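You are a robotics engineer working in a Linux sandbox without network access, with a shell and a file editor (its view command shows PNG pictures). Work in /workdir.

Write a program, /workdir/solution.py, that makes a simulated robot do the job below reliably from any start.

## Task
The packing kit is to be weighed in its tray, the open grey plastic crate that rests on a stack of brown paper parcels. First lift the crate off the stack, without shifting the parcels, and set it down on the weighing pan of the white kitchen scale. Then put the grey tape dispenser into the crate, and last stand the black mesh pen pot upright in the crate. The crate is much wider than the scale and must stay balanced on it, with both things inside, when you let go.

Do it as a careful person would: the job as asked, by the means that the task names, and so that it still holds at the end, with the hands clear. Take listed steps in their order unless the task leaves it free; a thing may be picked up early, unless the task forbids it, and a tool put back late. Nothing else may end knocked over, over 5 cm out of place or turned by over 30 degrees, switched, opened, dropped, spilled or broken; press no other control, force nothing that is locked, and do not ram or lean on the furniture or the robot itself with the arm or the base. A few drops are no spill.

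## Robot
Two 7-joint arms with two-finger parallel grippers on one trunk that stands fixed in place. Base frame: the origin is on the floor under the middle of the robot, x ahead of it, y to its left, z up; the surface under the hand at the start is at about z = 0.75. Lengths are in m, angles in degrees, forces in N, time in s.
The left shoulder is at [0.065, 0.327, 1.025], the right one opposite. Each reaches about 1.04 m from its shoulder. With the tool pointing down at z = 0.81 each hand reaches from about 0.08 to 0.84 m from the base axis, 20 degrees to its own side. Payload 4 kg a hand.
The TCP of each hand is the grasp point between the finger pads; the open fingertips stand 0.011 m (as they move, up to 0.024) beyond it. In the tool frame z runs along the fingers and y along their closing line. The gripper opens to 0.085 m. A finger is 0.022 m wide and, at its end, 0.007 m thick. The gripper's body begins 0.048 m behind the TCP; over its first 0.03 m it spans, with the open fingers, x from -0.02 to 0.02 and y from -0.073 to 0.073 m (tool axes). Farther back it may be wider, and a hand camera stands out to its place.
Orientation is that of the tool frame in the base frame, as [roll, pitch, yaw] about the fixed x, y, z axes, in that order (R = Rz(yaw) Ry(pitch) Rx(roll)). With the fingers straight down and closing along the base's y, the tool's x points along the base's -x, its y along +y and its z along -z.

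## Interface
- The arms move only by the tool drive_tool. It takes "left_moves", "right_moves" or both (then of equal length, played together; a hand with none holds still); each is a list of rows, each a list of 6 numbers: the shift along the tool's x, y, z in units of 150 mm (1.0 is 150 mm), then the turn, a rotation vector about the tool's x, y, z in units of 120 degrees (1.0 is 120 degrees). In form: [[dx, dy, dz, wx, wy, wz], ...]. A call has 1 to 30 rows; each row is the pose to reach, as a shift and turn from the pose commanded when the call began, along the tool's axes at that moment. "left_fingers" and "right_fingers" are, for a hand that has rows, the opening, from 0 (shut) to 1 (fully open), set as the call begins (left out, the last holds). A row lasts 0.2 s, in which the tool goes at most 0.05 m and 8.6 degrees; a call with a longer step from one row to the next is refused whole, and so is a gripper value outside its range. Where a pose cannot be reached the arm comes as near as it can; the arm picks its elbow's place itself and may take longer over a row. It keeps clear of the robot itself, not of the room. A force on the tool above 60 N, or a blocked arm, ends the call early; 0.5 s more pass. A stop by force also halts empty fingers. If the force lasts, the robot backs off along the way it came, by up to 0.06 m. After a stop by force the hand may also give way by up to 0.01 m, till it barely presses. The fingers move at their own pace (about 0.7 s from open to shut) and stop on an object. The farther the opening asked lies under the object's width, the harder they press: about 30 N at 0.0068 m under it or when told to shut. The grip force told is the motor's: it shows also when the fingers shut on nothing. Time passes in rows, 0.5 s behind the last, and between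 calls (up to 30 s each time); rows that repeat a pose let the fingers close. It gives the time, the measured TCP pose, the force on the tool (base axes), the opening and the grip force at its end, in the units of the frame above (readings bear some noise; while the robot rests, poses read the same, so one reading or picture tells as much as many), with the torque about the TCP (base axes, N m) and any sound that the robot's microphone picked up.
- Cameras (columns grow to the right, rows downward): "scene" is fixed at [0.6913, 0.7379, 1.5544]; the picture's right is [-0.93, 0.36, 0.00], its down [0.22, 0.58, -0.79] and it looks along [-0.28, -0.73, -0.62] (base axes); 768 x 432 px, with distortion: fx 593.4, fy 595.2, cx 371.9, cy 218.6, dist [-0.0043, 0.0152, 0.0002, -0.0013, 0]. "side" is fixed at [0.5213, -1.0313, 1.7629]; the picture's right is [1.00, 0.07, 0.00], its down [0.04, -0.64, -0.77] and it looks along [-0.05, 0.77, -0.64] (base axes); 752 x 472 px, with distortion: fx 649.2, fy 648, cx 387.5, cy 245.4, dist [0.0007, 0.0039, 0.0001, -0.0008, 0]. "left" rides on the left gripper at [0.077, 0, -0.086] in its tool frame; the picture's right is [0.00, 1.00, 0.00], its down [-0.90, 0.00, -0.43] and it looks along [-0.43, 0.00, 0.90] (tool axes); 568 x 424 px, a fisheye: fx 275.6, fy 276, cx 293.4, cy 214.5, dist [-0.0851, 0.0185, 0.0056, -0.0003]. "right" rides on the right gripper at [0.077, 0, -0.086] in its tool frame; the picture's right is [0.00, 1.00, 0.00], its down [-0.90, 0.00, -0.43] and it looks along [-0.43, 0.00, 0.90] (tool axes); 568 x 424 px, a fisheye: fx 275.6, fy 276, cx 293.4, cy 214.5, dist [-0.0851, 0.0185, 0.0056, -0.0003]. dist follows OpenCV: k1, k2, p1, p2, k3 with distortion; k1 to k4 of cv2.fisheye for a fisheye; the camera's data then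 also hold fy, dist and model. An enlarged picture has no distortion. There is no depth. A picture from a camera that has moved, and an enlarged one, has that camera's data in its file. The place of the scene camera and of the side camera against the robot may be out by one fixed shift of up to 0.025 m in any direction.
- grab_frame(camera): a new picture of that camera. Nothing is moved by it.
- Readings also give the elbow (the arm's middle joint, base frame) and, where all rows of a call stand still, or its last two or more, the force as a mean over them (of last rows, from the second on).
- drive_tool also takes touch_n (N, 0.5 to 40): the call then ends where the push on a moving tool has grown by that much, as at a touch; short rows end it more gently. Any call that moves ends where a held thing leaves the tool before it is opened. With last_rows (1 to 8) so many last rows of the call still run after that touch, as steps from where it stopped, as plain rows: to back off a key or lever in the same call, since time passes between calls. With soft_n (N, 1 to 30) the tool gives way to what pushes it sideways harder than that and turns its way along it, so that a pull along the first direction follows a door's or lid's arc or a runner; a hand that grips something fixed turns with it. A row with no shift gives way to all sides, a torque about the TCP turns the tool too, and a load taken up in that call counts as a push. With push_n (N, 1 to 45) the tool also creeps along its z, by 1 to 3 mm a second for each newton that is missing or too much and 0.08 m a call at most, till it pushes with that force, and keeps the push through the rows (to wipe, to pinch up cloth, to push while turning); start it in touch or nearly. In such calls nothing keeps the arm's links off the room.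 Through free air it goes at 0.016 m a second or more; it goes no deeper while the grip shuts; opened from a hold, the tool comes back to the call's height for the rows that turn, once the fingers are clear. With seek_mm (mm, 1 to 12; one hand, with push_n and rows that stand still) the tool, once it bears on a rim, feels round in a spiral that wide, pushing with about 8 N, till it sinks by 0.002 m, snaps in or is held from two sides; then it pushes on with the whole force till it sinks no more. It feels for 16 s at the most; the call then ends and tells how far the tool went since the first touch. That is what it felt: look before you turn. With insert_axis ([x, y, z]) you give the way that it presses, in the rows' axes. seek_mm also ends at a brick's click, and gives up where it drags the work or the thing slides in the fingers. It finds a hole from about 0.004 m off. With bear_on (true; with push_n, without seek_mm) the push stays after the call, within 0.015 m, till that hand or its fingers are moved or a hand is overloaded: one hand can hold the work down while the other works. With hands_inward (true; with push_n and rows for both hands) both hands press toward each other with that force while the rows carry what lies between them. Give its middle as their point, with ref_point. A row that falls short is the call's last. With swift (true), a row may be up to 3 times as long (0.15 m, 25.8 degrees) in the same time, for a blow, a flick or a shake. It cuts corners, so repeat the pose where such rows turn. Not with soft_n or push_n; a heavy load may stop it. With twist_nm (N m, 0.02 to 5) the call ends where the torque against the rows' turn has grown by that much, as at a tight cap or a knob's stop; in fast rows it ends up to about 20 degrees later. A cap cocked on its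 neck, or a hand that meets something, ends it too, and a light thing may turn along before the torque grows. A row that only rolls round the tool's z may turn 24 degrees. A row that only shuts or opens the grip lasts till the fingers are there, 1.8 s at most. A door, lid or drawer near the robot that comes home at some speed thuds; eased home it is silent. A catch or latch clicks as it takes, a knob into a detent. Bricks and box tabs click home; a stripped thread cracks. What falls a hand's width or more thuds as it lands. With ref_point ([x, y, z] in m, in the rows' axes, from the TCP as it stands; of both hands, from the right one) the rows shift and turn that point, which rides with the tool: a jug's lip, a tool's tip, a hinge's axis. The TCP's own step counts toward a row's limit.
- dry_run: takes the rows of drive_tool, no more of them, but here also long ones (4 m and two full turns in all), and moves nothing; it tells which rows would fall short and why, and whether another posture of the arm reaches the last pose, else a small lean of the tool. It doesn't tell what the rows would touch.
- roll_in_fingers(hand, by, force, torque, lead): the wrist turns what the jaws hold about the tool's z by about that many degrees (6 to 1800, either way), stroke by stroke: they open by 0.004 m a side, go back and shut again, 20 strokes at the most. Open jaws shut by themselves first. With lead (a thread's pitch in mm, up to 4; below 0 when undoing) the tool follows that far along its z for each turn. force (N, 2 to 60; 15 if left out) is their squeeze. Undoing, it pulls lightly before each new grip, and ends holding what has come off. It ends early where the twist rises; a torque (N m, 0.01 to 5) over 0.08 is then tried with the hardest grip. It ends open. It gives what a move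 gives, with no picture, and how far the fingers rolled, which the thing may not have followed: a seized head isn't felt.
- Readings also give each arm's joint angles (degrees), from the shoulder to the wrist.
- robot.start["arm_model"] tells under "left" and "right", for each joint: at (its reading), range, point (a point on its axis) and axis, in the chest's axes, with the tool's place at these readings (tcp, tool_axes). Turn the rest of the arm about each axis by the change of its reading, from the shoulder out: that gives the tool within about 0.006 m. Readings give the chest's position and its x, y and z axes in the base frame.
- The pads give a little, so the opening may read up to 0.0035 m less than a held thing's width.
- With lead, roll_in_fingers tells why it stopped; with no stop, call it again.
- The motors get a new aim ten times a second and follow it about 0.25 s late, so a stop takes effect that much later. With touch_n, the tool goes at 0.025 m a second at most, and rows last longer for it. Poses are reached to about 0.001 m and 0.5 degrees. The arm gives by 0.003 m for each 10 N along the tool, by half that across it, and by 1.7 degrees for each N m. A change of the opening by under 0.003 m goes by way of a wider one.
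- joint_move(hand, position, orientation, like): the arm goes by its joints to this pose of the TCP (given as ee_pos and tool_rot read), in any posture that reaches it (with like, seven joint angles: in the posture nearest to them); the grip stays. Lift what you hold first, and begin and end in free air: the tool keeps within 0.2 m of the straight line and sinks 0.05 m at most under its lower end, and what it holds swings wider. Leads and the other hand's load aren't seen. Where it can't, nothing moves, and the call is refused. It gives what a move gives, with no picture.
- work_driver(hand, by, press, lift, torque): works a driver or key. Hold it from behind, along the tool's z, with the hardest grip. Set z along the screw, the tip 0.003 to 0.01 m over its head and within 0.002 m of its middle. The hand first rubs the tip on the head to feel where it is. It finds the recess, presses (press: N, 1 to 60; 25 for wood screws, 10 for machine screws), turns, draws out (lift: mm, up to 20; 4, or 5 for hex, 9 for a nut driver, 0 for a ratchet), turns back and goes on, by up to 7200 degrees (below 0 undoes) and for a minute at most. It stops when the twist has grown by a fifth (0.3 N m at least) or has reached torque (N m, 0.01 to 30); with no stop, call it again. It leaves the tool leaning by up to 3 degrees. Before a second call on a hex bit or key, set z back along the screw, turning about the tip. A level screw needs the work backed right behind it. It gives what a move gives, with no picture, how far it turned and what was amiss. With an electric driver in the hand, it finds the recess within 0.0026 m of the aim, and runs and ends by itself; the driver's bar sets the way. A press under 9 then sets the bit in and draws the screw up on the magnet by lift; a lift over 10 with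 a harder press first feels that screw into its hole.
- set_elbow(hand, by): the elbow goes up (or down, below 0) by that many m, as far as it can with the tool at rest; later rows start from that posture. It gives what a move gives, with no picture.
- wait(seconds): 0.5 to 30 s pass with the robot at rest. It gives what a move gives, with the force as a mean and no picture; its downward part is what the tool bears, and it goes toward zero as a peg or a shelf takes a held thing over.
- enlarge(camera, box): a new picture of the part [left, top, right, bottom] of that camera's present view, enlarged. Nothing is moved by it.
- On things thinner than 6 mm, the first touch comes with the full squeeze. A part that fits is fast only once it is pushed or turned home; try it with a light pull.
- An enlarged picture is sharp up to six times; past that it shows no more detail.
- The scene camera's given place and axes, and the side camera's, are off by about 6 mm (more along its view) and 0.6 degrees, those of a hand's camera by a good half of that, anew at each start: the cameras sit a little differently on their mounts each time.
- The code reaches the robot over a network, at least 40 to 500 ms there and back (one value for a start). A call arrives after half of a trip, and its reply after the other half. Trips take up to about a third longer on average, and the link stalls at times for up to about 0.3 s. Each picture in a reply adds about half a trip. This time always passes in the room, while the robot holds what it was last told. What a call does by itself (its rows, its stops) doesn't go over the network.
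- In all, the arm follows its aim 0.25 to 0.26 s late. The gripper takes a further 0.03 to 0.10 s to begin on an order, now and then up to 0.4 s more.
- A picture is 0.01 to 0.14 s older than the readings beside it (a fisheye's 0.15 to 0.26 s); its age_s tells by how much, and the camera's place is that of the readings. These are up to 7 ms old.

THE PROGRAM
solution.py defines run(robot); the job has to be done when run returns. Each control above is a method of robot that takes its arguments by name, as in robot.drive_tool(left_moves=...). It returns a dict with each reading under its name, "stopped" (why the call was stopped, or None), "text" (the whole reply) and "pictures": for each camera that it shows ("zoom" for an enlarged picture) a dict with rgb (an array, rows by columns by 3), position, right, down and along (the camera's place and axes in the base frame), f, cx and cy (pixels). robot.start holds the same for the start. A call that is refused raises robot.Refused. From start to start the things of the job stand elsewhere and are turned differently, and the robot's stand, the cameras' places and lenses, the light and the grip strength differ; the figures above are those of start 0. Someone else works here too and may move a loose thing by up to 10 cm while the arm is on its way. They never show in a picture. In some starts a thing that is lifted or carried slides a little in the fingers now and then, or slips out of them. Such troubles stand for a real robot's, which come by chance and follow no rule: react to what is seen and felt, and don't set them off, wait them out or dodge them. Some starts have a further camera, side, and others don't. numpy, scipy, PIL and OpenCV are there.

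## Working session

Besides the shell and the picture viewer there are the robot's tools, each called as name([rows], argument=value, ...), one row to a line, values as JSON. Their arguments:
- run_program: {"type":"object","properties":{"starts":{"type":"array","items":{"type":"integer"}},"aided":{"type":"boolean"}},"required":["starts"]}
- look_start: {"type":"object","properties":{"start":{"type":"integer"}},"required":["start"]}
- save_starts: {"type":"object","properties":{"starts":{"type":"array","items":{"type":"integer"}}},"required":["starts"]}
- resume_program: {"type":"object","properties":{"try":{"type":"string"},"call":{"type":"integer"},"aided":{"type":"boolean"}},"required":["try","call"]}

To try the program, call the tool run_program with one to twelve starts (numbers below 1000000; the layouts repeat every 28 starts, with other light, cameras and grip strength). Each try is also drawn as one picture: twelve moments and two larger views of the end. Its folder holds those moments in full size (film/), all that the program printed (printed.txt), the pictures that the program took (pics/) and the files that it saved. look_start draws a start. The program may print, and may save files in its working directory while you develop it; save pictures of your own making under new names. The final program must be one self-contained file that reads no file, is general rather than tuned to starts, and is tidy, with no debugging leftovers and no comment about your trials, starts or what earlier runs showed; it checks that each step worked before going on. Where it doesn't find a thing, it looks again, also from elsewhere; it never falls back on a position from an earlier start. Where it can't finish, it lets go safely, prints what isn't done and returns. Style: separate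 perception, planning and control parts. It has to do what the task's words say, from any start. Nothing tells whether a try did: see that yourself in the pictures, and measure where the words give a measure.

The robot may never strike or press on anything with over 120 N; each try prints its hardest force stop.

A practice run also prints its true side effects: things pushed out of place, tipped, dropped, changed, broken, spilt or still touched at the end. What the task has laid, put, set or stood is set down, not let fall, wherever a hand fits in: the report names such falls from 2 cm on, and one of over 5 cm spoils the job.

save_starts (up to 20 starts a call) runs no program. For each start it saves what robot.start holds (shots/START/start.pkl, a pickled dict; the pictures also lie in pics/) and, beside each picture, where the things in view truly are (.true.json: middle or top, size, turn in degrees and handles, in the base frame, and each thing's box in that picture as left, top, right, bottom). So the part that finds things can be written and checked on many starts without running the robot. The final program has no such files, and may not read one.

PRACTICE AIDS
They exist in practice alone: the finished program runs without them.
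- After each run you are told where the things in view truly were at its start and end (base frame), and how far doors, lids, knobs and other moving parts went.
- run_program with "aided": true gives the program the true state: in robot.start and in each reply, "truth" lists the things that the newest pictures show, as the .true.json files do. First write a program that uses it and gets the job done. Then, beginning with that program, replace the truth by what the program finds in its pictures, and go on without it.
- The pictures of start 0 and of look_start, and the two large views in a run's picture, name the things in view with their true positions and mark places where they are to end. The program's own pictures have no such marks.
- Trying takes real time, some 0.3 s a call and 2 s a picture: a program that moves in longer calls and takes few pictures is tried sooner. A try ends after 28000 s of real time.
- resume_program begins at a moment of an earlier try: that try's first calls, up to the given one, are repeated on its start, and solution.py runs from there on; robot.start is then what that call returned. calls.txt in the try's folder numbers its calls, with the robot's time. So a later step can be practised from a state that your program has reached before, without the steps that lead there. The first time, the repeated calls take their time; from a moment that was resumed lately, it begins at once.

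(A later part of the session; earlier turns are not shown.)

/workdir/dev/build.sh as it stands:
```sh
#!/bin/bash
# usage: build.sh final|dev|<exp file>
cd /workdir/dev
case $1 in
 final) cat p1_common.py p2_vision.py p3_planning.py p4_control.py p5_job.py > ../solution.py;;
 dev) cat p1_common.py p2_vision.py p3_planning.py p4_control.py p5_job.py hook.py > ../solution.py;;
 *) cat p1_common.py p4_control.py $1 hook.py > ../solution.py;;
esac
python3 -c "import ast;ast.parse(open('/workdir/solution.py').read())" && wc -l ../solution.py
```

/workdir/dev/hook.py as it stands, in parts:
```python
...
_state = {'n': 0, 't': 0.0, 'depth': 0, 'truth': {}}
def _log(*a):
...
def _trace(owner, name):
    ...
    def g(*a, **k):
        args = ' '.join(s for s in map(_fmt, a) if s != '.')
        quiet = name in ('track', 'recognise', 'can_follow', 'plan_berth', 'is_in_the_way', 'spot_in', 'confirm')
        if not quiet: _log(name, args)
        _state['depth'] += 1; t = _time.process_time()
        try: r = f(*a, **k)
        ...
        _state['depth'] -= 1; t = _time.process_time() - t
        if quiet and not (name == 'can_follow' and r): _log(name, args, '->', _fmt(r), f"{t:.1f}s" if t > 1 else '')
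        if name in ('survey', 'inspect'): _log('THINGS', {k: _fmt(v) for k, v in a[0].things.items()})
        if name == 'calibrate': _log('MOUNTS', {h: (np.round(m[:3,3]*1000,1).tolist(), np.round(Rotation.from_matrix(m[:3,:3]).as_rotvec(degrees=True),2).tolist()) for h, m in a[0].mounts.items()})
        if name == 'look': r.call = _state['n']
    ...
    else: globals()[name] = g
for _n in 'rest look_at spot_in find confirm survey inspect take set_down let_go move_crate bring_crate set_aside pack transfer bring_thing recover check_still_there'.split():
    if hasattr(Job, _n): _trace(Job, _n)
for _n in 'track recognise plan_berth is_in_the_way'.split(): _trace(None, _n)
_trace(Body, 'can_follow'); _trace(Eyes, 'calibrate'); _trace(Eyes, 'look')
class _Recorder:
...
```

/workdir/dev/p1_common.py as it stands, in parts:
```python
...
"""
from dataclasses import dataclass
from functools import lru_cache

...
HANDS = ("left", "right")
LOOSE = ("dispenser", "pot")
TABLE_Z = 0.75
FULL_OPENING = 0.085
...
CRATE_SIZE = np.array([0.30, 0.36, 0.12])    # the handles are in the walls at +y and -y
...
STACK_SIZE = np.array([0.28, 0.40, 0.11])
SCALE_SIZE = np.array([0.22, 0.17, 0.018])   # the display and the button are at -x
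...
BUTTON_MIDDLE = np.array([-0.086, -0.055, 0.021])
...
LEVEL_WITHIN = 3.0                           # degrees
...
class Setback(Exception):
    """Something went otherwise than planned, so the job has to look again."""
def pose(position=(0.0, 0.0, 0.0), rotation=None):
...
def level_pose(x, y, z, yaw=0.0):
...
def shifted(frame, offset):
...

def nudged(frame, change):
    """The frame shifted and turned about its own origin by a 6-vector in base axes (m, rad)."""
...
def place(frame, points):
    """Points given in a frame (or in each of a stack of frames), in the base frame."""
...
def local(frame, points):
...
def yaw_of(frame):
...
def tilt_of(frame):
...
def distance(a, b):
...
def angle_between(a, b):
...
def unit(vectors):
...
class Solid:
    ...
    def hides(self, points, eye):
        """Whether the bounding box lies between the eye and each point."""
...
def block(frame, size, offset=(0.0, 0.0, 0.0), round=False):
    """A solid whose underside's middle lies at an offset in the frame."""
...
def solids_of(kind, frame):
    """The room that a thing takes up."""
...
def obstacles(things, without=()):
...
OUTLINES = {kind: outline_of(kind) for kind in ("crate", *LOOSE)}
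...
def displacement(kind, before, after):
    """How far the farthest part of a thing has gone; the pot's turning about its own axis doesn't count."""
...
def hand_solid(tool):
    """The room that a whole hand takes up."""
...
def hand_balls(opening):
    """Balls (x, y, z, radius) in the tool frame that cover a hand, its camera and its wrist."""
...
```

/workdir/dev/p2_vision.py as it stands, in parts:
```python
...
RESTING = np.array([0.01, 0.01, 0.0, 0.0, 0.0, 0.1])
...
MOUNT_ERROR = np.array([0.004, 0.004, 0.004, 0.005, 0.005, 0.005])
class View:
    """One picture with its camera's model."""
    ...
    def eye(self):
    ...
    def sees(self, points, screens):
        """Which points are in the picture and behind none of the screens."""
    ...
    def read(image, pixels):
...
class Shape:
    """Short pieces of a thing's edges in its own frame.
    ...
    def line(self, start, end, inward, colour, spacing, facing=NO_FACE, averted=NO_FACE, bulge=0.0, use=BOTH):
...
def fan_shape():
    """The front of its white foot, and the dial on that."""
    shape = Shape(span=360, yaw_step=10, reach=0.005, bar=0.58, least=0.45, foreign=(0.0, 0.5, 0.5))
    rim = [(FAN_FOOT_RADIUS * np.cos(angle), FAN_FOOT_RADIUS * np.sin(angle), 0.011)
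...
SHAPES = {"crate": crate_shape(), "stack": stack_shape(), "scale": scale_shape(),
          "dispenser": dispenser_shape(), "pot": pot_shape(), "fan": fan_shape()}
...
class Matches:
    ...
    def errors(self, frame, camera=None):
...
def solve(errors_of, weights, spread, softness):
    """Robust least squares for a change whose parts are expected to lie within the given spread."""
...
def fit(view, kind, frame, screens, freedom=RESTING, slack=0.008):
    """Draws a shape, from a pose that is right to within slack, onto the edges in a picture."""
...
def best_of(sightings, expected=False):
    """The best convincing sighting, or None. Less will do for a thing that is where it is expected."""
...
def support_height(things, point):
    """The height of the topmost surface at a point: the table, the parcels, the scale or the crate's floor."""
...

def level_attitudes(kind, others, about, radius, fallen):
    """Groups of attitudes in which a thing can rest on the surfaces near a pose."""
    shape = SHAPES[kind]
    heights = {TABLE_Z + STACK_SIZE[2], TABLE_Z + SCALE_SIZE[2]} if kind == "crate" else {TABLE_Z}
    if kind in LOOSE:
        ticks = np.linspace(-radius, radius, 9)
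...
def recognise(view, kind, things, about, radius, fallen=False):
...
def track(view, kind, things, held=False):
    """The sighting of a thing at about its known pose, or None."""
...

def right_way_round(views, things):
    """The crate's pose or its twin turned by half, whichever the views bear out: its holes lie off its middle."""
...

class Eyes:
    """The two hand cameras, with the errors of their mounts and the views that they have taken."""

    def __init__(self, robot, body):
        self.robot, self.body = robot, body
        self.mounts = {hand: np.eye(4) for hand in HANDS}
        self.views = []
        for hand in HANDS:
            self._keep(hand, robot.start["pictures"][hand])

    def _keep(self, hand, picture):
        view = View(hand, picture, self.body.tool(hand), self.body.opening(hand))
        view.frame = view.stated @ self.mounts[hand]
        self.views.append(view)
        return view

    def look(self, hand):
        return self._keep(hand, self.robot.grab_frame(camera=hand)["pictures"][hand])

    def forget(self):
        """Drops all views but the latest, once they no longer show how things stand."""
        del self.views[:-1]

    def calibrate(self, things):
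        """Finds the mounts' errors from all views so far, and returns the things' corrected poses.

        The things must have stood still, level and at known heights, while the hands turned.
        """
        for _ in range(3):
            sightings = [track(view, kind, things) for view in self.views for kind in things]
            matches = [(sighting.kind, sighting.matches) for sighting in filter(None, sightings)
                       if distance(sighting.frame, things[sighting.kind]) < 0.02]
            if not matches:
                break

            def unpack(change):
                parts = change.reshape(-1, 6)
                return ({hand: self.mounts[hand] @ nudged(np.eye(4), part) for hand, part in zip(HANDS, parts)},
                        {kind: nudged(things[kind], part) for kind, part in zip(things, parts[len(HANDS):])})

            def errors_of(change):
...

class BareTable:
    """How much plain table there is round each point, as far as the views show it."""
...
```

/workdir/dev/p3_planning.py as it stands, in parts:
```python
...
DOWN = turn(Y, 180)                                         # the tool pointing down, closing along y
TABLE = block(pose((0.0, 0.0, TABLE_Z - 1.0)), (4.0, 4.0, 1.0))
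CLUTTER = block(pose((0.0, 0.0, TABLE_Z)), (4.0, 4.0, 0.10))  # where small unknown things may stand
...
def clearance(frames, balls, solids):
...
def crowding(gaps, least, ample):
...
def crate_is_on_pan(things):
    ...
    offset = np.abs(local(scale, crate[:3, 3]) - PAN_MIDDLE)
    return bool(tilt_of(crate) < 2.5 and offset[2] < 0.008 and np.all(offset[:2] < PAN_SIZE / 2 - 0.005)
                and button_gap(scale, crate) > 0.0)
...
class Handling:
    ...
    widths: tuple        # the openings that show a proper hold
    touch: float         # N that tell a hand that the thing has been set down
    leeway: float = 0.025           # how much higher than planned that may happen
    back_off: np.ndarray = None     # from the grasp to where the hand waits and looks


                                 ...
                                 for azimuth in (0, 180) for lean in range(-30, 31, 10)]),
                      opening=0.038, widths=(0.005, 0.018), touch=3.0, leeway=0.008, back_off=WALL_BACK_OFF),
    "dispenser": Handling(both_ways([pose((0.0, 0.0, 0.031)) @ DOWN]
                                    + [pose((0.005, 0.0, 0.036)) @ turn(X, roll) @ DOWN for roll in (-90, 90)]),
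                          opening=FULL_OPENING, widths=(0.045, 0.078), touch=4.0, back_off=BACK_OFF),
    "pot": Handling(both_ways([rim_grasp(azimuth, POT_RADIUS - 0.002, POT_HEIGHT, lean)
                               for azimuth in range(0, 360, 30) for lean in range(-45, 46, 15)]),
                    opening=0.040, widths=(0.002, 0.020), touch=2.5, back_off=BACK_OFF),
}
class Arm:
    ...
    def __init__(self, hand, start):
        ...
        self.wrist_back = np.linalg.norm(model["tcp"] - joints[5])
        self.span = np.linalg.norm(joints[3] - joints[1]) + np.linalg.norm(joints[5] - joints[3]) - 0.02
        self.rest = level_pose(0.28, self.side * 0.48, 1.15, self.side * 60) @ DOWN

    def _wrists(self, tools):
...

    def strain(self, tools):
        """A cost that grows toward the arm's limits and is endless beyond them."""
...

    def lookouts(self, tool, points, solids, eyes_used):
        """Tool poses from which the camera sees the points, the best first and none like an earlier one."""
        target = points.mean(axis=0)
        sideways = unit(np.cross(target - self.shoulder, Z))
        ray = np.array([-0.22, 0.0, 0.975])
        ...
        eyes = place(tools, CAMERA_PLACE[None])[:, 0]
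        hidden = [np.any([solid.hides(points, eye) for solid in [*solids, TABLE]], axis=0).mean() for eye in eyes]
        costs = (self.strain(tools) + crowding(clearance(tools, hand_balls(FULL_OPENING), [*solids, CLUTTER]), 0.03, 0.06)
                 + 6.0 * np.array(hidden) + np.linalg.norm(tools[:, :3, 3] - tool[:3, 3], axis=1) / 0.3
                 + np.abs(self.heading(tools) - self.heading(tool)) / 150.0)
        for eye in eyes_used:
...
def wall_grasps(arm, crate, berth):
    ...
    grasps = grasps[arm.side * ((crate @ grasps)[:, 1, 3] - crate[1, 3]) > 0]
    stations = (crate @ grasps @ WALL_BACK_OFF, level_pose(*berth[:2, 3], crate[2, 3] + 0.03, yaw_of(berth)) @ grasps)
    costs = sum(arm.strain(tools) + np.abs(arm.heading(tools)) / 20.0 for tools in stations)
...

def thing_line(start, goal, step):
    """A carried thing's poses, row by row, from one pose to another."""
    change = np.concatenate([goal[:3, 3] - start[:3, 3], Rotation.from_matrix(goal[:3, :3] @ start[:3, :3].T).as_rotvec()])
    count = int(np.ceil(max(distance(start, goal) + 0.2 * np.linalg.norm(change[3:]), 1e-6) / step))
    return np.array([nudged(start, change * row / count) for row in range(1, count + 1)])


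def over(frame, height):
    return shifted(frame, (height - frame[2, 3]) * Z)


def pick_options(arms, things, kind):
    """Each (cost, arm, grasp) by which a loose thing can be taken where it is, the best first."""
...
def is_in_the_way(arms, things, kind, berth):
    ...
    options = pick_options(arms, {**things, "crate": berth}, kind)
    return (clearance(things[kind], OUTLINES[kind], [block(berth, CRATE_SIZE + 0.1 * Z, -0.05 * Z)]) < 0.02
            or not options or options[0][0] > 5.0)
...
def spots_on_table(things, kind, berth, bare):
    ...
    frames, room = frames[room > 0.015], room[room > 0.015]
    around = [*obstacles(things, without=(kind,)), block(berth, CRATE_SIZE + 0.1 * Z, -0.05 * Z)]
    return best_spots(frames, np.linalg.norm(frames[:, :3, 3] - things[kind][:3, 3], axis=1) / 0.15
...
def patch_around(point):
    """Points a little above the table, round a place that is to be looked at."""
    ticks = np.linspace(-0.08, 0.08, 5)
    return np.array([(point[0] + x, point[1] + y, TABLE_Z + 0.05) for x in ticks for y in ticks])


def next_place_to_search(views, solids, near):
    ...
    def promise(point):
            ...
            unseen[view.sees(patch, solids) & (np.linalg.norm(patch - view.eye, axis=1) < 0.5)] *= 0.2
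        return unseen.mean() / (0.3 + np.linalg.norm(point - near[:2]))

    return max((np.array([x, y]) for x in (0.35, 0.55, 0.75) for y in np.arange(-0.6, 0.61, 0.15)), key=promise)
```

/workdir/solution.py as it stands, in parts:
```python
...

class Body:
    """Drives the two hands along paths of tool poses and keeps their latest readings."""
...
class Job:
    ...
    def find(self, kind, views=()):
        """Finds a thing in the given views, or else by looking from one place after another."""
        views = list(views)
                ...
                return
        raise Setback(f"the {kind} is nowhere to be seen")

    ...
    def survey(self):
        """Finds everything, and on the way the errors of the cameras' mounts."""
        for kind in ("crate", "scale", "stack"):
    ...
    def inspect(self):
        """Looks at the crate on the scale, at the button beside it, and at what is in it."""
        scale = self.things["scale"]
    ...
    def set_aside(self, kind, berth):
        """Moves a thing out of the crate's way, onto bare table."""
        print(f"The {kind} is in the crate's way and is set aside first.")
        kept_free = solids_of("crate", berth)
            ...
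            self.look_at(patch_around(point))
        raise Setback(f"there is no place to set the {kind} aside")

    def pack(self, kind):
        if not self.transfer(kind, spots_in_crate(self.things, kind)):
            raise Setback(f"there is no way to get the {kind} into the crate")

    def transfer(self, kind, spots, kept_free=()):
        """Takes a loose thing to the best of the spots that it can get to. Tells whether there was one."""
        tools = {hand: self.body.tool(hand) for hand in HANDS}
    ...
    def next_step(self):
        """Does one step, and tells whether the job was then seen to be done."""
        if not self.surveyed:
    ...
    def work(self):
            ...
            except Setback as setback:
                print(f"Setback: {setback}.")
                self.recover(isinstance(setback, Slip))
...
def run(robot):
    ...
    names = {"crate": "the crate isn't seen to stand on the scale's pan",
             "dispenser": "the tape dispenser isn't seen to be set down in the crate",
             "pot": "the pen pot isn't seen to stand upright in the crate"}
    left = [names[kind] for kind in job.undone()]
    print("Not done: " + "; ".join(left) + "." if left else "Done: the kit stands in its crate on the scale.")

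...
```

```bash
cd /workdir; ls runs/009_start21 runs/009_start21/film; cat runs/009_start21/printed.txt; grep -n '!' runs/009_start*/log.txt | cut -c1-220 | head -80
```

```text
runs/009_start21:
calls.txt
film
film.png
log.txt
pics
printed.txt
record.pkl
solution.py

runs/009_start21/film:
00_0s.png
01_16s.png
02_64s.png
03_88s.png
04_112s.png
05_129s.png
06_152s.png
07_172s.png
08_203s.png
09_231s.png
10_273s.png
11_298s.png
Setback: the held thing slipped out of the fingers.
Setback: the dispenser has been moved.
Setback: the dispenser isn't where it was.
Done: the kit stands in its crate on the scale.
runs/009_start0/log.txt:84:[ 18   67.5]     ! stopped in row 8 (right hand): the force on the tool changed by as much as was asked; the  []
runs/009_start0/log.txt:95:[ 28   79.7]   ! left hand would fall short: row 7, 8, 9, 10, 11, 12, 13, 14, 19, 20 (row 7: joint 3, 7 at its end (1 is at the shoulder); short by 0.021 m and 7.0 degrees; another posture of t
runs/009_start0/log.txt:97:[ 29   79.7]   ! left hand would fall short: row 21, 22 (row 21: joint 1 at its end (1 is at the shoulder); short by 0.026 m and 1.0 degrees; another posture of the arm reaches the last pose)
runs/009_start0/log.txt:99:[ 30   79.7]   ! left hand would fall short: row 21, 22 (row 21: joint 1 at its end (1 is at the shoulder); short by 0.034 m and 1.0 degrees; another posture of the arm reaches the last pose)
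runs/009_start0/log.txt:101:[ 31   79.7]   ! left hand would fall short: row 6, 7, 8, 9, 10, 11, 12, 13, 14, 15, 16, 20, 21 (row 6: joint 3, 7 at its end (1 is at the shoulder); short by 0.006 m and 3.0 degrees; another 
runs/009_start0/log.txt:103:[ 32   79.7]   ! left hand would fall short: row 6, 7, 8, 9, 10, 11, 12, 13, 14, 15, 16, 17, 21, 22 (row 6: joint 3, 7 at its end (1 is at the shoulder); short by 0.006 m and 3.0 degrees; anot
runs/009_start0/log.txt:105:[ 33   79.7]   ! left hand would fall short: row 21, 22 (row 21: joint 1 at its end (1 is at the shoulder); short by 0.048 m and 1.0 degrees; another posture of the arm reaches the last pose)
runs/009_start0/log.txt:107:[ 34   79.7]   ! left hand would fall short: row 5, 6, 7, 8, 9, 10, 11, 12, 13, 14, 15, 16, 17, 21, 22 (row 5: joint 3, 7 at its end (1 is at the shoulder); short by 0.009 m and 4.0 degrees; a
runs/009_start0/log.txt:133:[ 52  123.1]   ! stopped in row 24 (right hand): the force on the tool changed by as much as was asked; the []
runs/009_start0/log.txt:141:[ 58  130.7]   ! left hand would fall short: row 20, 21, 22 (row 20: the arm would meet the other arm; short by 0.046 m and 1.0 degrees; no clear posture reaches the last pose from here; it do
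runs/009_start0/log.txt:143:[ 59  130.7]   ! left hand would fall short: row 21, 22 (row 21: joint 1 at its end (1 is at the shoulder); short by 0.027 m and 1.0 degrees; another posture of the arm reaches the last pose)
runs/009_start0/log.txt:145:[ 60  130.7]   ! left hand would fall short: row 21, 22 (row 21: joint 1 at its end (1 is at the shoulder); short by 0.033 m and 1.0 degrees; another posture of the arm reaches the last pose)
runs/009_start0/log.txt:147:[ 61  130.7]   ! left hand would fall short: row 20, 21, 22 (row 20: the arm would meet the other arm; short by 0.066 m and 2.0 degrees; no clear posture reaches the last pose from here; it do
runs/009_start0/log.txt:149:[ 62  130.7]   ! left hand would fall short: row 20, 21, 22 (row 20: the arm would meet the other arm; short by 0.065 m and 2.0 degrees; no clear posture reaches the last pose from here; it do
runs/009_start0/log.txt:151:[ 63  130.7]   ! left hand would fall short: row 21, 22 (row 21: joint 1 at its end (1 is at the shoulder); short by 0.047 m and 1.0 degrees; another posture of the arm reaches the last pose)
runs/009_start0/log.txt:153:[ 64  130.7]   ! left hand would fall short: row 20, 21, 22 (row 20: the arm would meet the other arm; short by 0.073 m and 2.0 degrees; no clear posture reaches the last pose from here; it do
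runs/009_start0/log.txt:155:[ 65  130.7]   ! left hand would fall short: row 10, 11, 12 (row 10: the arm would meet the other arm; short by 0.048 m and 1.0 degrees; no clear posture reaches the last pose from here; it do
runs/009_start0/log.txt:157:[ 66  130.7]   ! left hand would fall short: row 12, 13 (row 12: joint 1 at its end (1 is at the shoulder); short by 0.03 m and 1.0 degrees; no clear posture reaches the last pose from here; i
runs/009_start0/log.txt:159:[ 67  130.7]   ! left hand would fall short: row 11, 12, 13 (row 11: the arm would meet the other arm; short by 0.071 m and 2.0 degrees; no clear posture reaches the last pose from here; it do
runs/009_start0/log.txt:161:[ 68  130.7]   ! left hand would fall short: row 13, 14 (row 13: joint 1 at its end (1 is at the shoulder); short by 0.037 m and 1.0 degrees; another posture of the arm reaches the last pose)
runs/009_start0/log.txt:163:[ 69  130.7]   ! left hand would fall short: row 12, 13, 14 (row 12: the arm would meet the other arm; short by 0.064 m and 2.0 degrees; no clear posture reaches the last pose from here; it do
runs/009_start0/log.txt:165:[ 70  130.7]   ! left hand would fall short: row 16, 17 (row 16: joint 1 at its end (1 is at the shoulder); short by 0.049 m and 1.0 degrees; another posture of the arm reaches the last pose)
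runs/009_start0/log.txt:167:[ 71  130.7]   ! left hand would fall short: row 15, 16, 17 (row 15: the arm would meet the other arm; short by 0.072 m and 2.0 degrees; no clear posture reaches the last pose from here; it do
runs/009_start0/log.txt:175:[ 72  130.7]   ! left hand would fall short: row 20, 21, 22 (row 20: the arm would meet the other arm; short by 0.046 m and 1.0 degrees; no clear posture reaches the last pose from here; it do
runs/009_start0/log.txt:177:[ 73  130.7]   ! left hand would fall short: row 21, 22 (row 21: joint 1 at its end (1 is at the shoulder); short by 0.027 m and 1.0 degrees; another posture of the arm reaches the last pose)
runs/009_start0/log.txt:179:[ 74  130.7]   ! left hand would fall short: row 21, 22 (row 21: joint 1 at its end (1 is at the shoulder); short by 0.033 m and 1.0 degrees; another posture of the arm reaches the last pose)
runs/009_start0/log.txt:181:[ 75  130.7]   ! left hand would fall short: row 20, 21, 22 (row 20: the arm would meet the other arm; short by 0.066 m and 2.0 degrees; no clear posture reaches the last pose from here; it do
runs/009_start0/log.txt:183:[ 76  130.7]   ! left hand would fall short: row 20, 21, 22 (row 20: the arm would meet the other arm; short by 0.065 m and 2.0 degrees; no clear posture reaches the last pose from here; it do
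runs/009_start0/log.txt:185:[ 77  130.7]   ! left hand would fall short: row 21, 22 (row 21: joint 1 at its end (1 is at the shoulder); short by 0.047 m and 1.0 degrees; another posture of the arm reaches the last pose)
runs/009_start0/log.txt:187:[ 78  130.7]   ! left hand would fall short: row 20, 21, 22 (row 20: the arm would meet the other arm; short by 0.073 m and 2.0 degrees; no clear posture reaches the last pose from here; it do
runs/009_start0/log.txt:189:[ 79  130.7]   ! left hand would fall short: row 10, 11, 12 (row 10: the arm would meet the other arm; short by 0.048 m and 1.0 degrees; no clear posture reaches the last pose from here; it do
runs/009_start0/log.txt:191:[ 80  130.7]   ! left hand would fall short: row 12, 13 (row 12: joint 1 at its end (1 is at the shoulder); short by 0.03 m and 1.0 degrees; no clear posture reaches the last pose from here; i
runs/009_start0/log.txt:193:[ 81  130.7]   ! left hand would fall short: row 11, 12, 13 (row 11: the arm would meet the other arm; short by 0.071 m and 2.0 degrees; no clear posture reaches the last pose from here; it do
runs/009_start0/log.txt:195:[ 82  130.7]   ! left hand would fall short: row 13, 14 (row 13: joint 1 at its end (1 is at the shoulder); short by 0.037 m and 1.0 degrees; another posture of the arm reaches the last pose)
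runs/009_start0/log.txt:197:[ 83  130.7]   ! left hand would fall short: row 12, 13, 14 (row 12: the arm would meet the other arm; short by 0.064 m and 2.0 degrees; no clear posture reaches the last pose from here; it do
runs/009_start0/log.txt:199:[ 84  130.7]   ! left hand would fall short: row 16, 17 (row 16: joint 1 at its end (1 is at the shoulder); short by 0.049 m and 1.0 degrees; another posture of the arm reaches the last pose)
runs/009_start0/log.txt:201:[ 85  130.7]   ! left hand would fall short: row 15, 16, 17 (row 15: the arm would meet the other arm; short by 0.072 m and 2.0 degrees; no clear posture reaches the last pose from here; it do
runs/009_start0/log.txt:209:[ 86  130.7]   ! left hand would fall short: row 20, 21, 22 (row 20: the arm would meet the other arm; short by 0.046 m and 1.0 degrees; no clear posture reaches the last pose from here; it do
runs/009_start0/log.txt:211:[ 87  130.7]   ! left hand would fall short: row 21, 22 (row 21: joint 1 at its end (1 is at the shoulder); short by 0.027 m and 1.0 degrees; another posture of the arm reaches the last pose)
runs/009_start0/log.txt:213:[ 88  130.7]   ! left hand would fall short: row 21, 22 (row 21: joint 1 at its end (1 is at the shoulder); short by 0.033 m and 1.0 degrees; another posture of the arm reaches the last pose)
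runs/009_start0/log.txt:215:[ 89  130.7]   ! left hand would fall short: row 20, 21, 22 (row 20: the arm would meet the other arm; short by 0.066 m and 2.0 degrees; no clear posture reaches the last pose from here; it do
runs/009_start0/log.txt:217:[ 90  130.7]   ! left hand would fall short: row 20, 21, 22 (row 20: the arm would meet the other arm; short by 0.065 m and 2.0 degrees; no clear posture reaches the last pose from here; it do
runs/009_start0/log.txt:219:[ 91  130.7]   ! left hand would fall short: row 21, 22 (row 21: joint 1 at its end (1 is at the shoulder); short by 0.047 m and 1.0 degrees; another posture of the arm reaches the last pose)
runs/009_start0/log.txt:221:[ 92  130.7]   ! left hand would fall short: row 20, 21, 22 (row 20: the arm would meet the other arm; short by 0.073 m and 2.0 degrees; no clear posture reaches the last pose from here; it do
runs/009_start0/log.txt:223:[ 93  130.7]   ! left hand would fall short: row 10, 11, 12 (row 10: the arm would meet the other arm; short by 0.048 m and 1.0 degrees; no clear posture reaches the last pose from here; it do
runs/009_start0/log.txt:225:[ 94  130.7]   ! left hand would fall short: row 12, 13 (row 12: joint 1 at its end (1 is at the shoulder); short by 0.03 m and 1.0 degrees; no clear posture reaches the last pose from here; i
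runs/009_start0/log.txt:227:[ 95  130.7]   ! left hand would fall short: row 11, 12, 13 (row 11: the arm would meet the other arm; short by 0.071 m and 2.0 degrees; no clear posture reaches the last pose from here; it do
runs/009_start0/log.txt:229:[ 96  130.7]   ! left hand would fall short: row 13, 14 (row 13: joint 1 at its end (1 is at the shoulder); short by 0.037 m and 1.0 degrees; another posture of the arm reaches the last pose)
runs/009_start0/log.txt:231:[ 97  130.7]   ! left hand would fall short: row 12, 13, 14 (row 12: the arm would meet the other arm; short by 0.064 m and 2.0 degrees; no clear posture reaches the last pose from here; it do
runs/009_start0/log.txt:233:[ 98  130.7]   ! left hand would fall short: row 16, 17 (row 16: joint 1 at its end (1 is at the shoulder); short by 0.049 m and 1.0 degrees; another posture of the arm reaches the last pose)
runs/009_start0/log.txt:235:[ 99  130.7]   ! left hand would fall short: row 15, 16, 17 (row 15: the arm would meet the other arm; short by 0.072 m and 2.0 degrees; no clear posture reaches the last pose from here; it do
runs/009_start0/log.txt:243:[100  130.7]   ! left hand would fall short: row 20, 21, 22 (row 20: the arm would meet the other arm; short by 0.046 m and 1.0 degrees; no clear posture reaches the last pose from here; it do
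runs/009_start0/log.txt:245:[101  130.7]   ! left hand would fall short: row 21, 22 (row 21: joint 1 at its end (1 is at the shoulder); short by 0.027 m and 1.0 degrees; another posture of the arm reaches the last pose)
runs/009_start0/log.txt:247:[102  130.7]   ! left hand would fall short: row 21, 22 (row 21: joint 1 at its end (1 is at the shoulder); short by 0.033 m and 1.0 degrees; another posture of the arm reaches the last pose)
runs/009_start0/log.txt:249:[103  130.7]   ! left hand would fall short: row 20, 21, 22 (row 20: the arm would meet the other arm; short by 0.066 m and 2.0 degrees; no clear posture reaches the last pose from here; it do
runs/009_start0/log.txt:251:[104  130.7]   ! left hand would fall short: row 20, 21, 22 (row 20: the arm would meet the other arm; short by 0.065 m and 2.0 degrees; no clear posture reaches the last pose from here; it do
runs/009_start0/log.txt:253:[105  130.7]   ! left hand would fall short: row 21, 22 (row 21: joint 1 at its end (1 is at the shoulder); short by 0.047 m and 1.0 degrees; another posture of the arm reaches the last pose)
runs/009_start0/log.txt:255:[106  130.7]   ! left hand would fall short: row 20, 21, 22 (row 20: the arm would meet the other arm; short by 0.073 m and 2.0 degrees; no clear posture reaches the last pose from here; it do
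runs/009_start0/log.txt:257:[107  130.7]   ! left hand would fall short: row 10, 11, 12 (row 10: the arm would meet the other arm; short by 0.048 m and 1.0 degrees; no clear posture reaches the last pose from here; it do
runs/009_start0/log.txt:259:[108  130.7]   ! left hand would fall short: row 12, 13 (row 12: joint 1 at its end (1 is at the shoulder); short by 0.03 m and 1.0 degrees; no clear posture reaches the last pose from here; i
runs/009_start0/log.txt:261:[109  130.7]   ! left hand would fall short: row 11, 12, 13 (row 11: the arm would meet the other arm; short by 0.071 m and 2.0 degrees; no clear posture reaches the last pose from here; it do
runs/009_start0/log.txt:263:[110  130.7]   ! left hand would fall short: row 13, 14 (row 13: joint 1 at its end (1 is at the shoulder); short by 0.037 m and 1.0 degrees; another posture of the arm reaches the last pose)
runs/009_start0/log.txt:265:[111  130.7]   ! left hand would fall short: row 12, 13, 14 (row 12: the arm would meet the other arm; short by 0.064 m and 2.0 degrees; no clear posture reaches the last pose from here; it do
runs/009_start0/log.txt:267:[112  130.7]   ! left hand would fall short: row 16, 17 (row 16: joint 1 at its end (1 is at the shoulder); short by 0.049 m and 1.0 degrees; another posture of the arm reaches the last pose)
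runs/009_start0/log.txt:269:[113  130.7]   ! left hand would fall short: row 15, 16, 17 (row 15: the arm would meet the other arm; short by 0.072 m and 2.0 degrees; no clear posture reaches the last pose from here; it do
runs/009_start0/log.txt:277:[114  130.7]   ! left hand would fall short: row 20, 21, 22 (row 20: the arm would meet the other arm; short by 0.046 m and 1.0 degrees; no clear posture reaches the last pose from here; it do
runs/009_start0/log.txt:279:[115  130.7]   ! left hand would fall short: row 21, 22 (row 21: joint 1 at its end (1 is at the shoulder); short by 0.027 m and 1.0 degrees; another posture of the arm reaches the last pose)
runs/009_start0/log.txt:281:[116  130.7]   ! left hand would fall short: row 21, 22 (row 21: joint 1 at its end (1 is at the shoulder); short by 0.033 m and 1.0 degrees; another posture of the arm reaches the last pose)
runs/009_start0/log.txt:283:[117  130.7]   ! left hand would fall short: row 20, 21, 22 (row 20: the arm would meet the other arm; short by 0.066 m and 2.0 degrees; no clear posture reaches the last pose from here; it do
runs/009_start0/log.txt:285:[118  130.7]   ! left hand would fall short: row 20, 21, 22 (row 20: the arm would meet the other arm; short by 0.065 m and 2.0 degrees; no clear posture reaches the last pose from here; it do
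runs/009_start0/log.txt:287:[119  130.7]   ! left hand would fall short: row 21, 22 (row 21: joint 1 at its end (1 is at the shoulder); short by 0.047 m and 1.0 degrees; another posture of the arm reaches the last pose)
runs/009_start0/log.txt:289:[120  130.7]   ! left hand would fall short: row 20, 21, 22 (row 20: the arm would meet the other arm; short by 0.073 m and 2.0 degrees; no clear posture reaches the last pose from here; it do
runs/009_start0/log.txt:291:[121  130.7]   ! left hand would fall short: row 10, 11, 12 (row 10: the arm would meet the other arm; short by 0.048 m and 1.0 degrees; no clear posture reaches the last pose from here; it do
runs/009_start0/log.txt:293:[122  130.7]   ! left hand would fall short: row 12, 13 (row 12: joint 1 at its end (1 is at the shoulder); short by 0.03 m and 1.0 degrees; no clear posture reaches the last pose from here; i
runs/009_start0/log.txt:295:[123  130.7]   ! left hand would fall short: row 11, 12, 13 (row 11: the arm would meet the other arm; short by 0.071 m and 2.0 degrees; no clear posture reaches the last pose from here; it do
runs/009_start0/log.txt:297:[124  130.7]   ! left hand would fall short: row 13, 14 (row 13: joint 1 at its end (1 is at the shoulder); short by 0.037 m and 1.0 degrees; another posture of the arm reaches the last pose)
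runs/009_start0/log.txt:299:[125  130.7]   ! left hand would fall short: row 12, 13, 14 (row 12: the arm would meet the other arm; short by 0.064 m and 2.0 degrees; no clear posture reaches the last pose from here; it do
runs/009_start0/log.txt:301:[126  130.7]   ! left hand would fall short: row 16, 17 (row 16: joint 1 at its end (1 is at the shoulder); short by 0.049 m and 1.0 degrees; another posture of the arm reaches the last pose)
runs/009_start0/log.txt:303:[127  130.7]   ! left hand would fall short: row 15, 16, 17 (row 15: the arm would meet the other arm; short by 0.072 m and 2.0 degrees; no clear posture reaches the last pose from here; it do
runs/009_start0/log.txt:311:[128  130.7]   ! left hand would fall short: row 20, 21, 22 (row 20: the arm would meet the other arm; short by 0.046 m and 1.0 degrees; no clear posture reaches the last pose from here; it do
```

View /workdir/start0/pics/000_side.png

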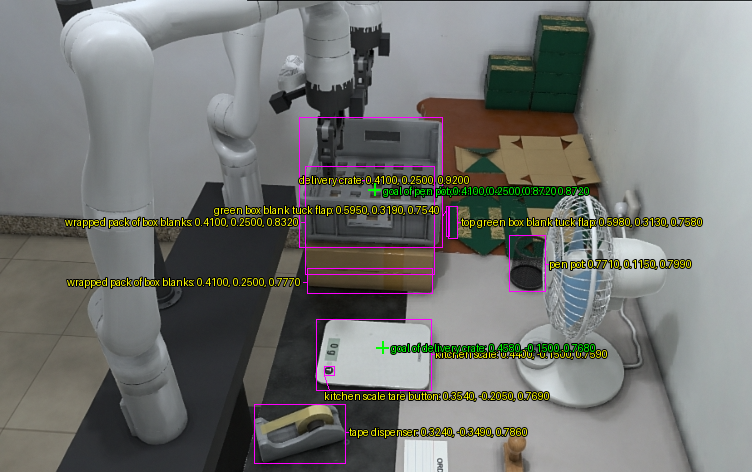

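```bash
cd /workdir; python3 - <<'E'
exec(open('/workdir/dev/lib.py').read())
R=records('/workdir/runs/009_start14')
for n,(name,a,r) in enumerate(R):
    if name=='wait': print([k for k in r if 'mean' in k], r['left_contact_force'], r.get('left_mean force'), r['right_contact_force'], r.get('right_mean force'))
    if isinstance(r,dict) and r.get('stopped') and 'left the tool' in r['stopped']: print(n,r['stopped'][:60],r['right_ee_pos'],R[n-1][2].get('right_ee_pos'), [l for l in r['text'].splitlines() if 'heard' in l or 'sound' in l])
T={}
for i in range(28):
    for j in (i,i+28):
      for f in glob.glob(f'/workdir/shots/{j}/pics/*.true.json'):
        for t in json.load(open(f))['things']: T.setdefault(t['name'],[]).append(t)
for k,v in T.items(): 
    P=np.array([t.get('centre') or t.get('top') for t in v]); print(k,v[0].get('size'),P.min(0),P.max(0))
E
grep -n "TRUE tape\|Slip" runs/009_start14/log.txt | cut -c1-120
```

```text
['left_mean force', 'right_mean force'] [-1.0, -0.7, -4.0] [-0.7, -0.51, -2.93] [0.2, 0.1, -3.2] [0.05, 0.27, -3.41]
['left_mean force', 'right_mean force'] [-1.7, -2.0, -0.7] [-0.39, -1.65, -0.83] [0.9, 1.5, -1.5] [1.28, 0.79, -1.05]
43 stopped in row 10 (right hand): the held thing left the tool [0.4318, -0.5924, 0.8913] [0.4316, -0.5933, 0.7804] []
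56 stopped in row 22 (right hand): the held thing left the tool [0.4678, -0.4091, 0.9461] [0.4329, -0.5916, 0.7813] ['heard: thud']
['left_mean force', 'right_mean force'] [-0.4, 0.0, -1.1] [0.4, 0.04, 0.08] [-0.9, 1.3, -6.2] [-0.02, -0.08, -5.74]
['left_mean force', 'right_mean force'] [-0.2, 0.0, -1.1] [0.14, -0.18, -0.2] [0.1, 0.5, -5.3] [0.74, -0.3, -3.72]
['left_mean force', 'right_mean force'] [0.4, 0.0, 0.1] [0.03, 0.12, -0.01] [-0.7, -0.3, 1.3] [-0.12, 0.21, 0.03]
['left_mean force', 'right_mean force'] [-0.9, -0.1, 0.9] [0.09, 0.05, 0.31] [0.0, -0.2, 0.1] [0.1, 0.01, 0.05]
delivery crate [0.36, 0.3, 0.12] [0.41 0.25 0.92] [0.51 0.35 0.92]
kitchen scale pan [0.146, 0.14] [ 0.458 -0.15   0.768] [ 0.558 -0.05   0.768]
tape dispenser [0.15, 0.058, 0.072] [ 0.324 -0.604  0.786] [ 0.523 -0.343  0.786]
crate [0.322, 0.262] [0.41  0.25  0.872] [0.51  0.35  0.872]
pen pot [0.08, 0.08, 0.098] [ 0.613 -0.151  0.799] [0.9   0.207 0.799]
wrapped pack of box blanks [0.4, 0.28, 0.055] [0.41  0.25  0.777] [0.51  0.35  0.832]
kitchen scale tare button None [ 0.354 -0.205  0.769] [ 0.454 -0.105  0.769]
kitchen scale [0.17, 0.22, 0.018] [ 0.44  -0.15   0.759] [ 0.54  -0.05   0.759]
top green box blank tuck flap None [0.598 0.313 0.758] [0.698 0.413 0.758]
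green box blank tuck flap None [0.595 0.319 0.752] [0.652 0.446 0.756]
desk fan vanes None [ 0.793 -0.14   1.015] [ 0.843 -0.04   1.015]
order card [0.127, 0.076, 0.001] [ 0.55 -0.4   0.75] [ 0.65 -0.3   0.75]
top green box blank left dust flap None [0.72  0.275 0.758] [0.72  0.325 0.758]
top green box blank lid None [0.718 0.364 0.758] [0.718 0.414 0.758]
desk fan speed dial None [ 0.765 -0.09   0.797] [ 0.765 -0.04   0.797]
desk fan [0.268, 0.22, 0.399] [ 0.835 -0.04   0.949] [ 0.835 -0.04   0.949]
rubber stamp [0.062, 0.032, 0.078] [ 0.7   -0.32   0.789] [ 0.7   -0.32   0.789]
3:[  0    0.0]    TRUE tape dispenser [0.43, -0.588, 0.786] 107.0 0
125:[ 43  119.6]   bring_thing  RAISED Slip('the held thing slipped out of the fingers')
126:[ 43  119.6]  transfer  RAISED Slip('the held thing slipped out of the fingers')
127:[ 43  119.6] pack  RAISED Slip('the held thing slipped out of the fingers')
134:[ 48  126.7]       TRUE tape dispenser [0.43, -0.587, 0.786] 106.0 0
149:[ 56  146.2]   bring_thing  RAISED Slip('the held thing slipped out of the fingers')
150:[ 56  146.2]  transfer  RAISED Slip('the held thing slipped out of the fingers')
151:[ 56  146.2] pack  RAISED Slip('the held thing slipped out of the fingers')
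158:[ 61  153.4]       TRUE tape dispenser [0.443, -0.506, 0.786] 103.0 0
196:[ 86  206.5]       TRUE tape dispenser [0.519, -0.127, 0.816] 105.0 0
```

```bash
cd /workdir; cp -r dev /tmp/dev_backup1; python3 - <<'E'
def edit(p, pairs):
    s=open(p).read()
    for a,b in pairs:
        assert s.count(a)==1,(p,a,s.count(a))
        s=s.replace(a,b)
    open(p,'w').write(s)

edit('dev/p1_common.py',[
("from dataclasses import dataclass\n","from collections import deque\nfrom contextlib import suppress\nfrom dataclasses import dataclass\n"),
('LOOSE = ("dispenser", "pot")\n','OTHER = {"left": "right", "right": "left"}\nLOOSE = ("dispenser", "pot")\n'),
('''def nudged(frame''','''def over(frame, height):
    return shifted(frame, (height - frame[2, 3]) * Z)


def nudged(frame'''),
])

s=open('dev/p2_vision.py').read()
a=s.index('class Eyes:'); b=s.index('class BareTable:')
s=s[:a]+'''class Eyes:
    """The two hand cameras, with the errors of their mounts and their latest views."""

    def __init__(self, robot, body):
        self.robot, self.body = robot, body
        self.mounts, self.doubt = {hand: np.eye(4) for hand in HANDS}, MOUNT_ERROR
        self.views = deque(maxlen=24)
        for hand in HANDS:
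            self._keep(hand, robot.start["pictures"][hand])

    def _keep(self, hand, picture):
        view = View(hand, picture, self.body.tool(hand), self.body.opening(hand))
        view.frame, view.doubt = view.stated @ self.mounts[hand], self.doubt
        self.views.append(view)
        return view

    def look(self, hand):
        return self._keep(hand, self.robot.grab_frame(camera=hand)["pictures"][hand])

    def calibrate(self, things):
        """Finds the mounts' errors from the views so far, and returns the things' corrected poses.

        The things must have stood still, level and at known heights, while the hands turned.
        """
        for _ in range(3):
            sightings = filter(None, (track(view, kind, things) for view in self.views for kind in things))
            sightings = [sighting for sighting in sightings if distance(sighting.frame, things[sighting.kind]) < 0.02]
            if not sightings:
                raise Setback("the cameras' views don't agree")
            self.mounts, things = self._adjusted(things, sightings)
            for view in self.views:
                view.frame = view.stated @ self.mounts[view.hand]
        self.doubt = np.zeros(6)
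        for view in self.views:
            view.doubt = self.doubt
        return things

    def _adjusted(self, things, sightings):
        """The mounts and the poses that agree best with the edges of all these sightings."""
        def unpack(change):
            parts = change.reshape(-1, 6)
            return ({hand: self.mounts[hand] @ nudged(np.eye(4), part) for hand, part in zip(HANDS, parts)},
                    {kind: nudged(things[kind], part) for kind, part in zip(things, parts[len(HANDS):])})

        def errors_of(change):
            mounts, frames = unpack(change)
            return np.concatenate([matches.errors(frames[kind], matches.view.stated @ mounts[matches.view.hand])
                                   for kind, matches in edges])

        edges = [(sighting.kind, sighting.matches) for sighting in sightings]
        spread = np.concatenate([MOUNT_ERROR] * len(HANDS) + [RESTING] * len(things))
        return unpack(solve(errors_of, np.concatenate([matches.weights for _, matches in edges]), spread, 1.5))


class Scene:
    """What is known of the things' places."""

    # Anywhere this far out something tall may stand, for all that is known before the survey.
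    UNSURVEYED = block(pose((1.1, 0.0, TABLE_Z)), (1.0, 4.0, 0.45))

    def __init__(self):
        self.things = {}        # the pose of each thing whose place is known
        self.lost = {}          # where each of the others was last
        self.dropped = set()    # things that fell and haven't been set down since
        self.surveyed = False

    def solids(self, without=()):
        """What a hand has to keep clear of."""
        solids = obstacles(self.things, without)
        if "crate" in self.lost:
            solids += solids_of("crate", self.lost["crate"])
        return solids if self.surveyed or "fan" in self.things else [*solids, self.UNSURVEYED]

    def lose(self, kind):
        if kind in self.things:
            self.lost[kind] = self.things.pop(kind)

    def spot(self, kind, views):
        """Searches some views for a thing and tells whether it is in one."""
        sightings, last = [], self.lost.get(kind)
        for view in views:
            if kind == "stack":
                about, radius = self.things["crate"], 0.04
            else:
                ahead = view.eye + 0.15 * view.frame[:3, 2]
                about, radius = level_pose(*ahead, 0.0 if last is None else yaw_of(last)), 0.5
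            sightings.append(recognise(view, kind, self.things, about, radius))
            if last is not None:
                sightings.append(recognise(view, kind, self.things, last, 0.25, fallen=True))
        sighting = best_of(sightings)
        if sighting is not None:
            self.things[kind] = sighting.frame
            self.lost.pop(kind, None)
        return sighting is not None

    def shows(self, view, kind):
        """Whether a view should show nearly all of a thing, and from near enough."""
        points = place(self.things[kind], SHAPES[kind].points)
        return (view.sees(points, obstacles(self.things, without=(kind,))).mean() > 0.9
                and distance(view.frame, self.things[kind]) < 0.55)

    def confirm(self, view, kind):
        """Brings a thing's pose up to date from a view. It is a setback if the thing has gone elsewhere."""
        before = self.things[kind]
        sighting, nearby = track(view, kind, self.things), recognise(view, kind, self.things, before, 0.13)
        if nearby is not None and (sighting is None or nearby.merit > 1.1 * sighting.merit):
            sighting = nearby
        if sighting is None:
            self.lose(kind)
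            raise Setback(f"the {kind} isn't seen where it was")
        moved = displacement(kind, before, sighting.frame) > (0.006 if kind == "scale" else 0.02)
        if moved or kind != "scale":
            self.things[kind] = sighting.frame
        if moved:
            raise Setback(f"the {kind} has moved")

    def glance(self, view, kinds):
        """Confirms those of the things that a view shows well."""
        for kind in kinds:
            if kind in self.things and self.shows(view, kind):
                self.confirm(view, kind)


'''+s[b:]
s=s.replace("shape = Shape(span=360, yaw_step=10, reach=0.005, bar=0.58,","shape = Shape(span=360, yaw_step=10, reach=0.005, bar=0.68,")
open('dev/p2_vision.py','w').write(s)

edit('dev/p3_planning.py',[
("return bool(tilt_of(crate) < 2.5 and offset[2] < 0.008 and","return bool(tilt_of(crate) < LEVEL_WITHIN and offset[2] < 0.008 and"),
('''    touch: float         # N that tell a hand that the thing has been set down
    leeway: float = 0.025           # how much higher than planned that may happen
    back_off: np.ndarray = None     # from the grasp to where the hand waits and looks
''','''    touch: float         # N that tell a hand that the thing meets its support
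    leeway: float        # how much higher than planned that may happen
    back_off: np.ndarray  # from the grasp to where the hand waits and looks
'''),
("opening=0.038, widths=(0.005, 0.018), touch=3.0,","opening=0.034, widths=(0.005, 0.022), touch=4.0,"),
("touch=4.0, back_off=BACK_OFF","touch=4.0, leeway=0.025, back_off=BACK_OFF"),
("touch=2.5, back_off=BACK_OFF","touch=2.5, leeway=0.025, back_off=BACK_OFF"),
('''        self.span = np.linalg.norm(joints[3] - joints[1]) + np.linalg.norm(joints[5] - joints[3]) - 0.02
        self.rest = level_pose(0.28, self.side * 0.48, 1.15, self.side * 60) @ DOWN
''','''        self.upper_arm, self.forearm = np.linalg.norm(joints[[3, 5]] - joints[[1, 3]], axis=1)
        self.span = self.upper_arm + self.forearm - 0.02
        self.rest = level_pose(0.36, self.side * 0.60, 1.13, self.side * 45) @ DOWN
'''),
('''    def strain(self, tools):''','''    def usual_joints(self, tool):
        """Joint angles from which the arm is free to move on: with the elbow up and a little outward."""
        _, heading, twist = self._angles(tool)
        return np.array([twist - self.side * heading - 30.0, 20.0, -30.0, 80.0, 10.0, 90.0,
                         np.clip(175.0 - twist, -150.0, 150.0)])

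    def strain(self, tools):'''),
('''    def lookouts(self, tool, points, solids, eyes_used):
        """Tool poses from which the camera sees the points, the best first and none like an earlier one."""
        target = points.mean(axis=0)
''','''    def lookouts(self, tool, target, solids, screens, eyes_used):
        """Tool poses from which the camera sees round a point, the best first and none like an earlier one."""
'''),
('''        hidden = [np.any([solid.hides(points, eye) for solid in [*solids, TABLE]], axis=0).mean() for eye in eyes]
        costs = (self.strain(tools) + crowding(clearance(tools, hand_balls(FULL_OPENING), [*solids, CLUTTER]), 0.03, 0.06)
                 + 6.0 * np.array(hidden) + np.linalg.norm(tools[:, :3, 3] - tool[:3, 3], axis=1) / 0.3
''','''        points = patch_around(target)
        hidden = [np.any([screen.hides(points, eye) for screen in [*screens, TABLE]], axis=0).mean() for eye in eyes]
        gaps = clearance(tools, hand_balls(FULL_OPENING), [*solids, CLUTTER])
        # With the upper arm upright, the first and the third joint wind up against each other.
        off_upright = np.linalg.norm(self._wrists(tools) - self.upper_arm * Z, axis=1) - self.forearm
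        costs = (self.strain(tools) + crowding(gaps, 0.03, 0.06) + crowding(off_upright, 0.0, 0.06)
                 + 6.0 * np.array(hidden) + np.linalg.norm(tools[:, :3, 3] - tool[:3, 3], axis=1) / 0.3
'''),
('''def over(frame, height):
    return shifted(frame, (height - frame[2, 3]) * Z)
''','''def lifted(crate):
    """The crate level, clear of the parcels and no lower than any part of its underside is now."""
    highest = crate[2, 3] + np.abs(crate[2, :2]) @ CRATE_SIZE[:2] / 2
    return level_pose(*crate[:2, 3], max(highest, TABLE_Z + STACK_SIZE[2] + 0.03), yaw_of(crate))


def footprint(berth):
    """The room that the crate takes up in its berth, down to the table."""
    return block(berth, CRATE_SIZE + 0.1 * Z, -0.05 * Z)
'''),
("level_pose(*berth[:2, 3], crate[2, 3] + 0.03, yaw_of(berth)) @ grasps)","lifted(berth) @ grasps)"),
("[block(berth, CRATE_SIZE + 0.1 * Z, -0.05 * Z)]) < 0.02","[footprint(berth)]) < 0.02"),
("around = [*obstacles(things, without=(kind,)), block(berth, CRATE_SIZE + 0.1 * Z, -0.05 * Z)]","around = [*obstacles(things, without=(kind,)), footprint(berth)]"),
('''    """Points a little above the table, round a place that is to be looked at."""
    ticks = np.linspace(-0.08, 0.08, 5)
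    return np.array([(point[0] + x, point[1] + y, TABLE_Z + 0.05) for x in ticks for y in ticks])
''','''    """Points on a level square round one that is to be looked at."""
    ticks = np.linspace(-0.08, 0.08, 5)
    return point + np.array([(x, y, 0.0) for x in ticks for y in ticks])
'''),
('''        return unseen.mean() / (0.3 + np.linalg.norm(point - near[:2]))

    return max((np.array([x, y]) for x in (0.35, 0.55, 0.75) for y in np.arange(-0.6, 0.61, 0.15)), key=promise)
''','''        return unseen.mean() / (0.3 + np.linalg.norm(point[:2] - near[:2]))

    return max((np.array([x, y, TABLE_Z + 0.05]) for x in (0.35, 0.55, 0.75) for y in np.arange(-0.6, 0.61, 0.15)),
               key=promise)
'''),
])
E
cat > dev/p4_control.py <<'E'
# ======================================================================================
# Control: the arms and the fingers, moving the empty hands, and carrying
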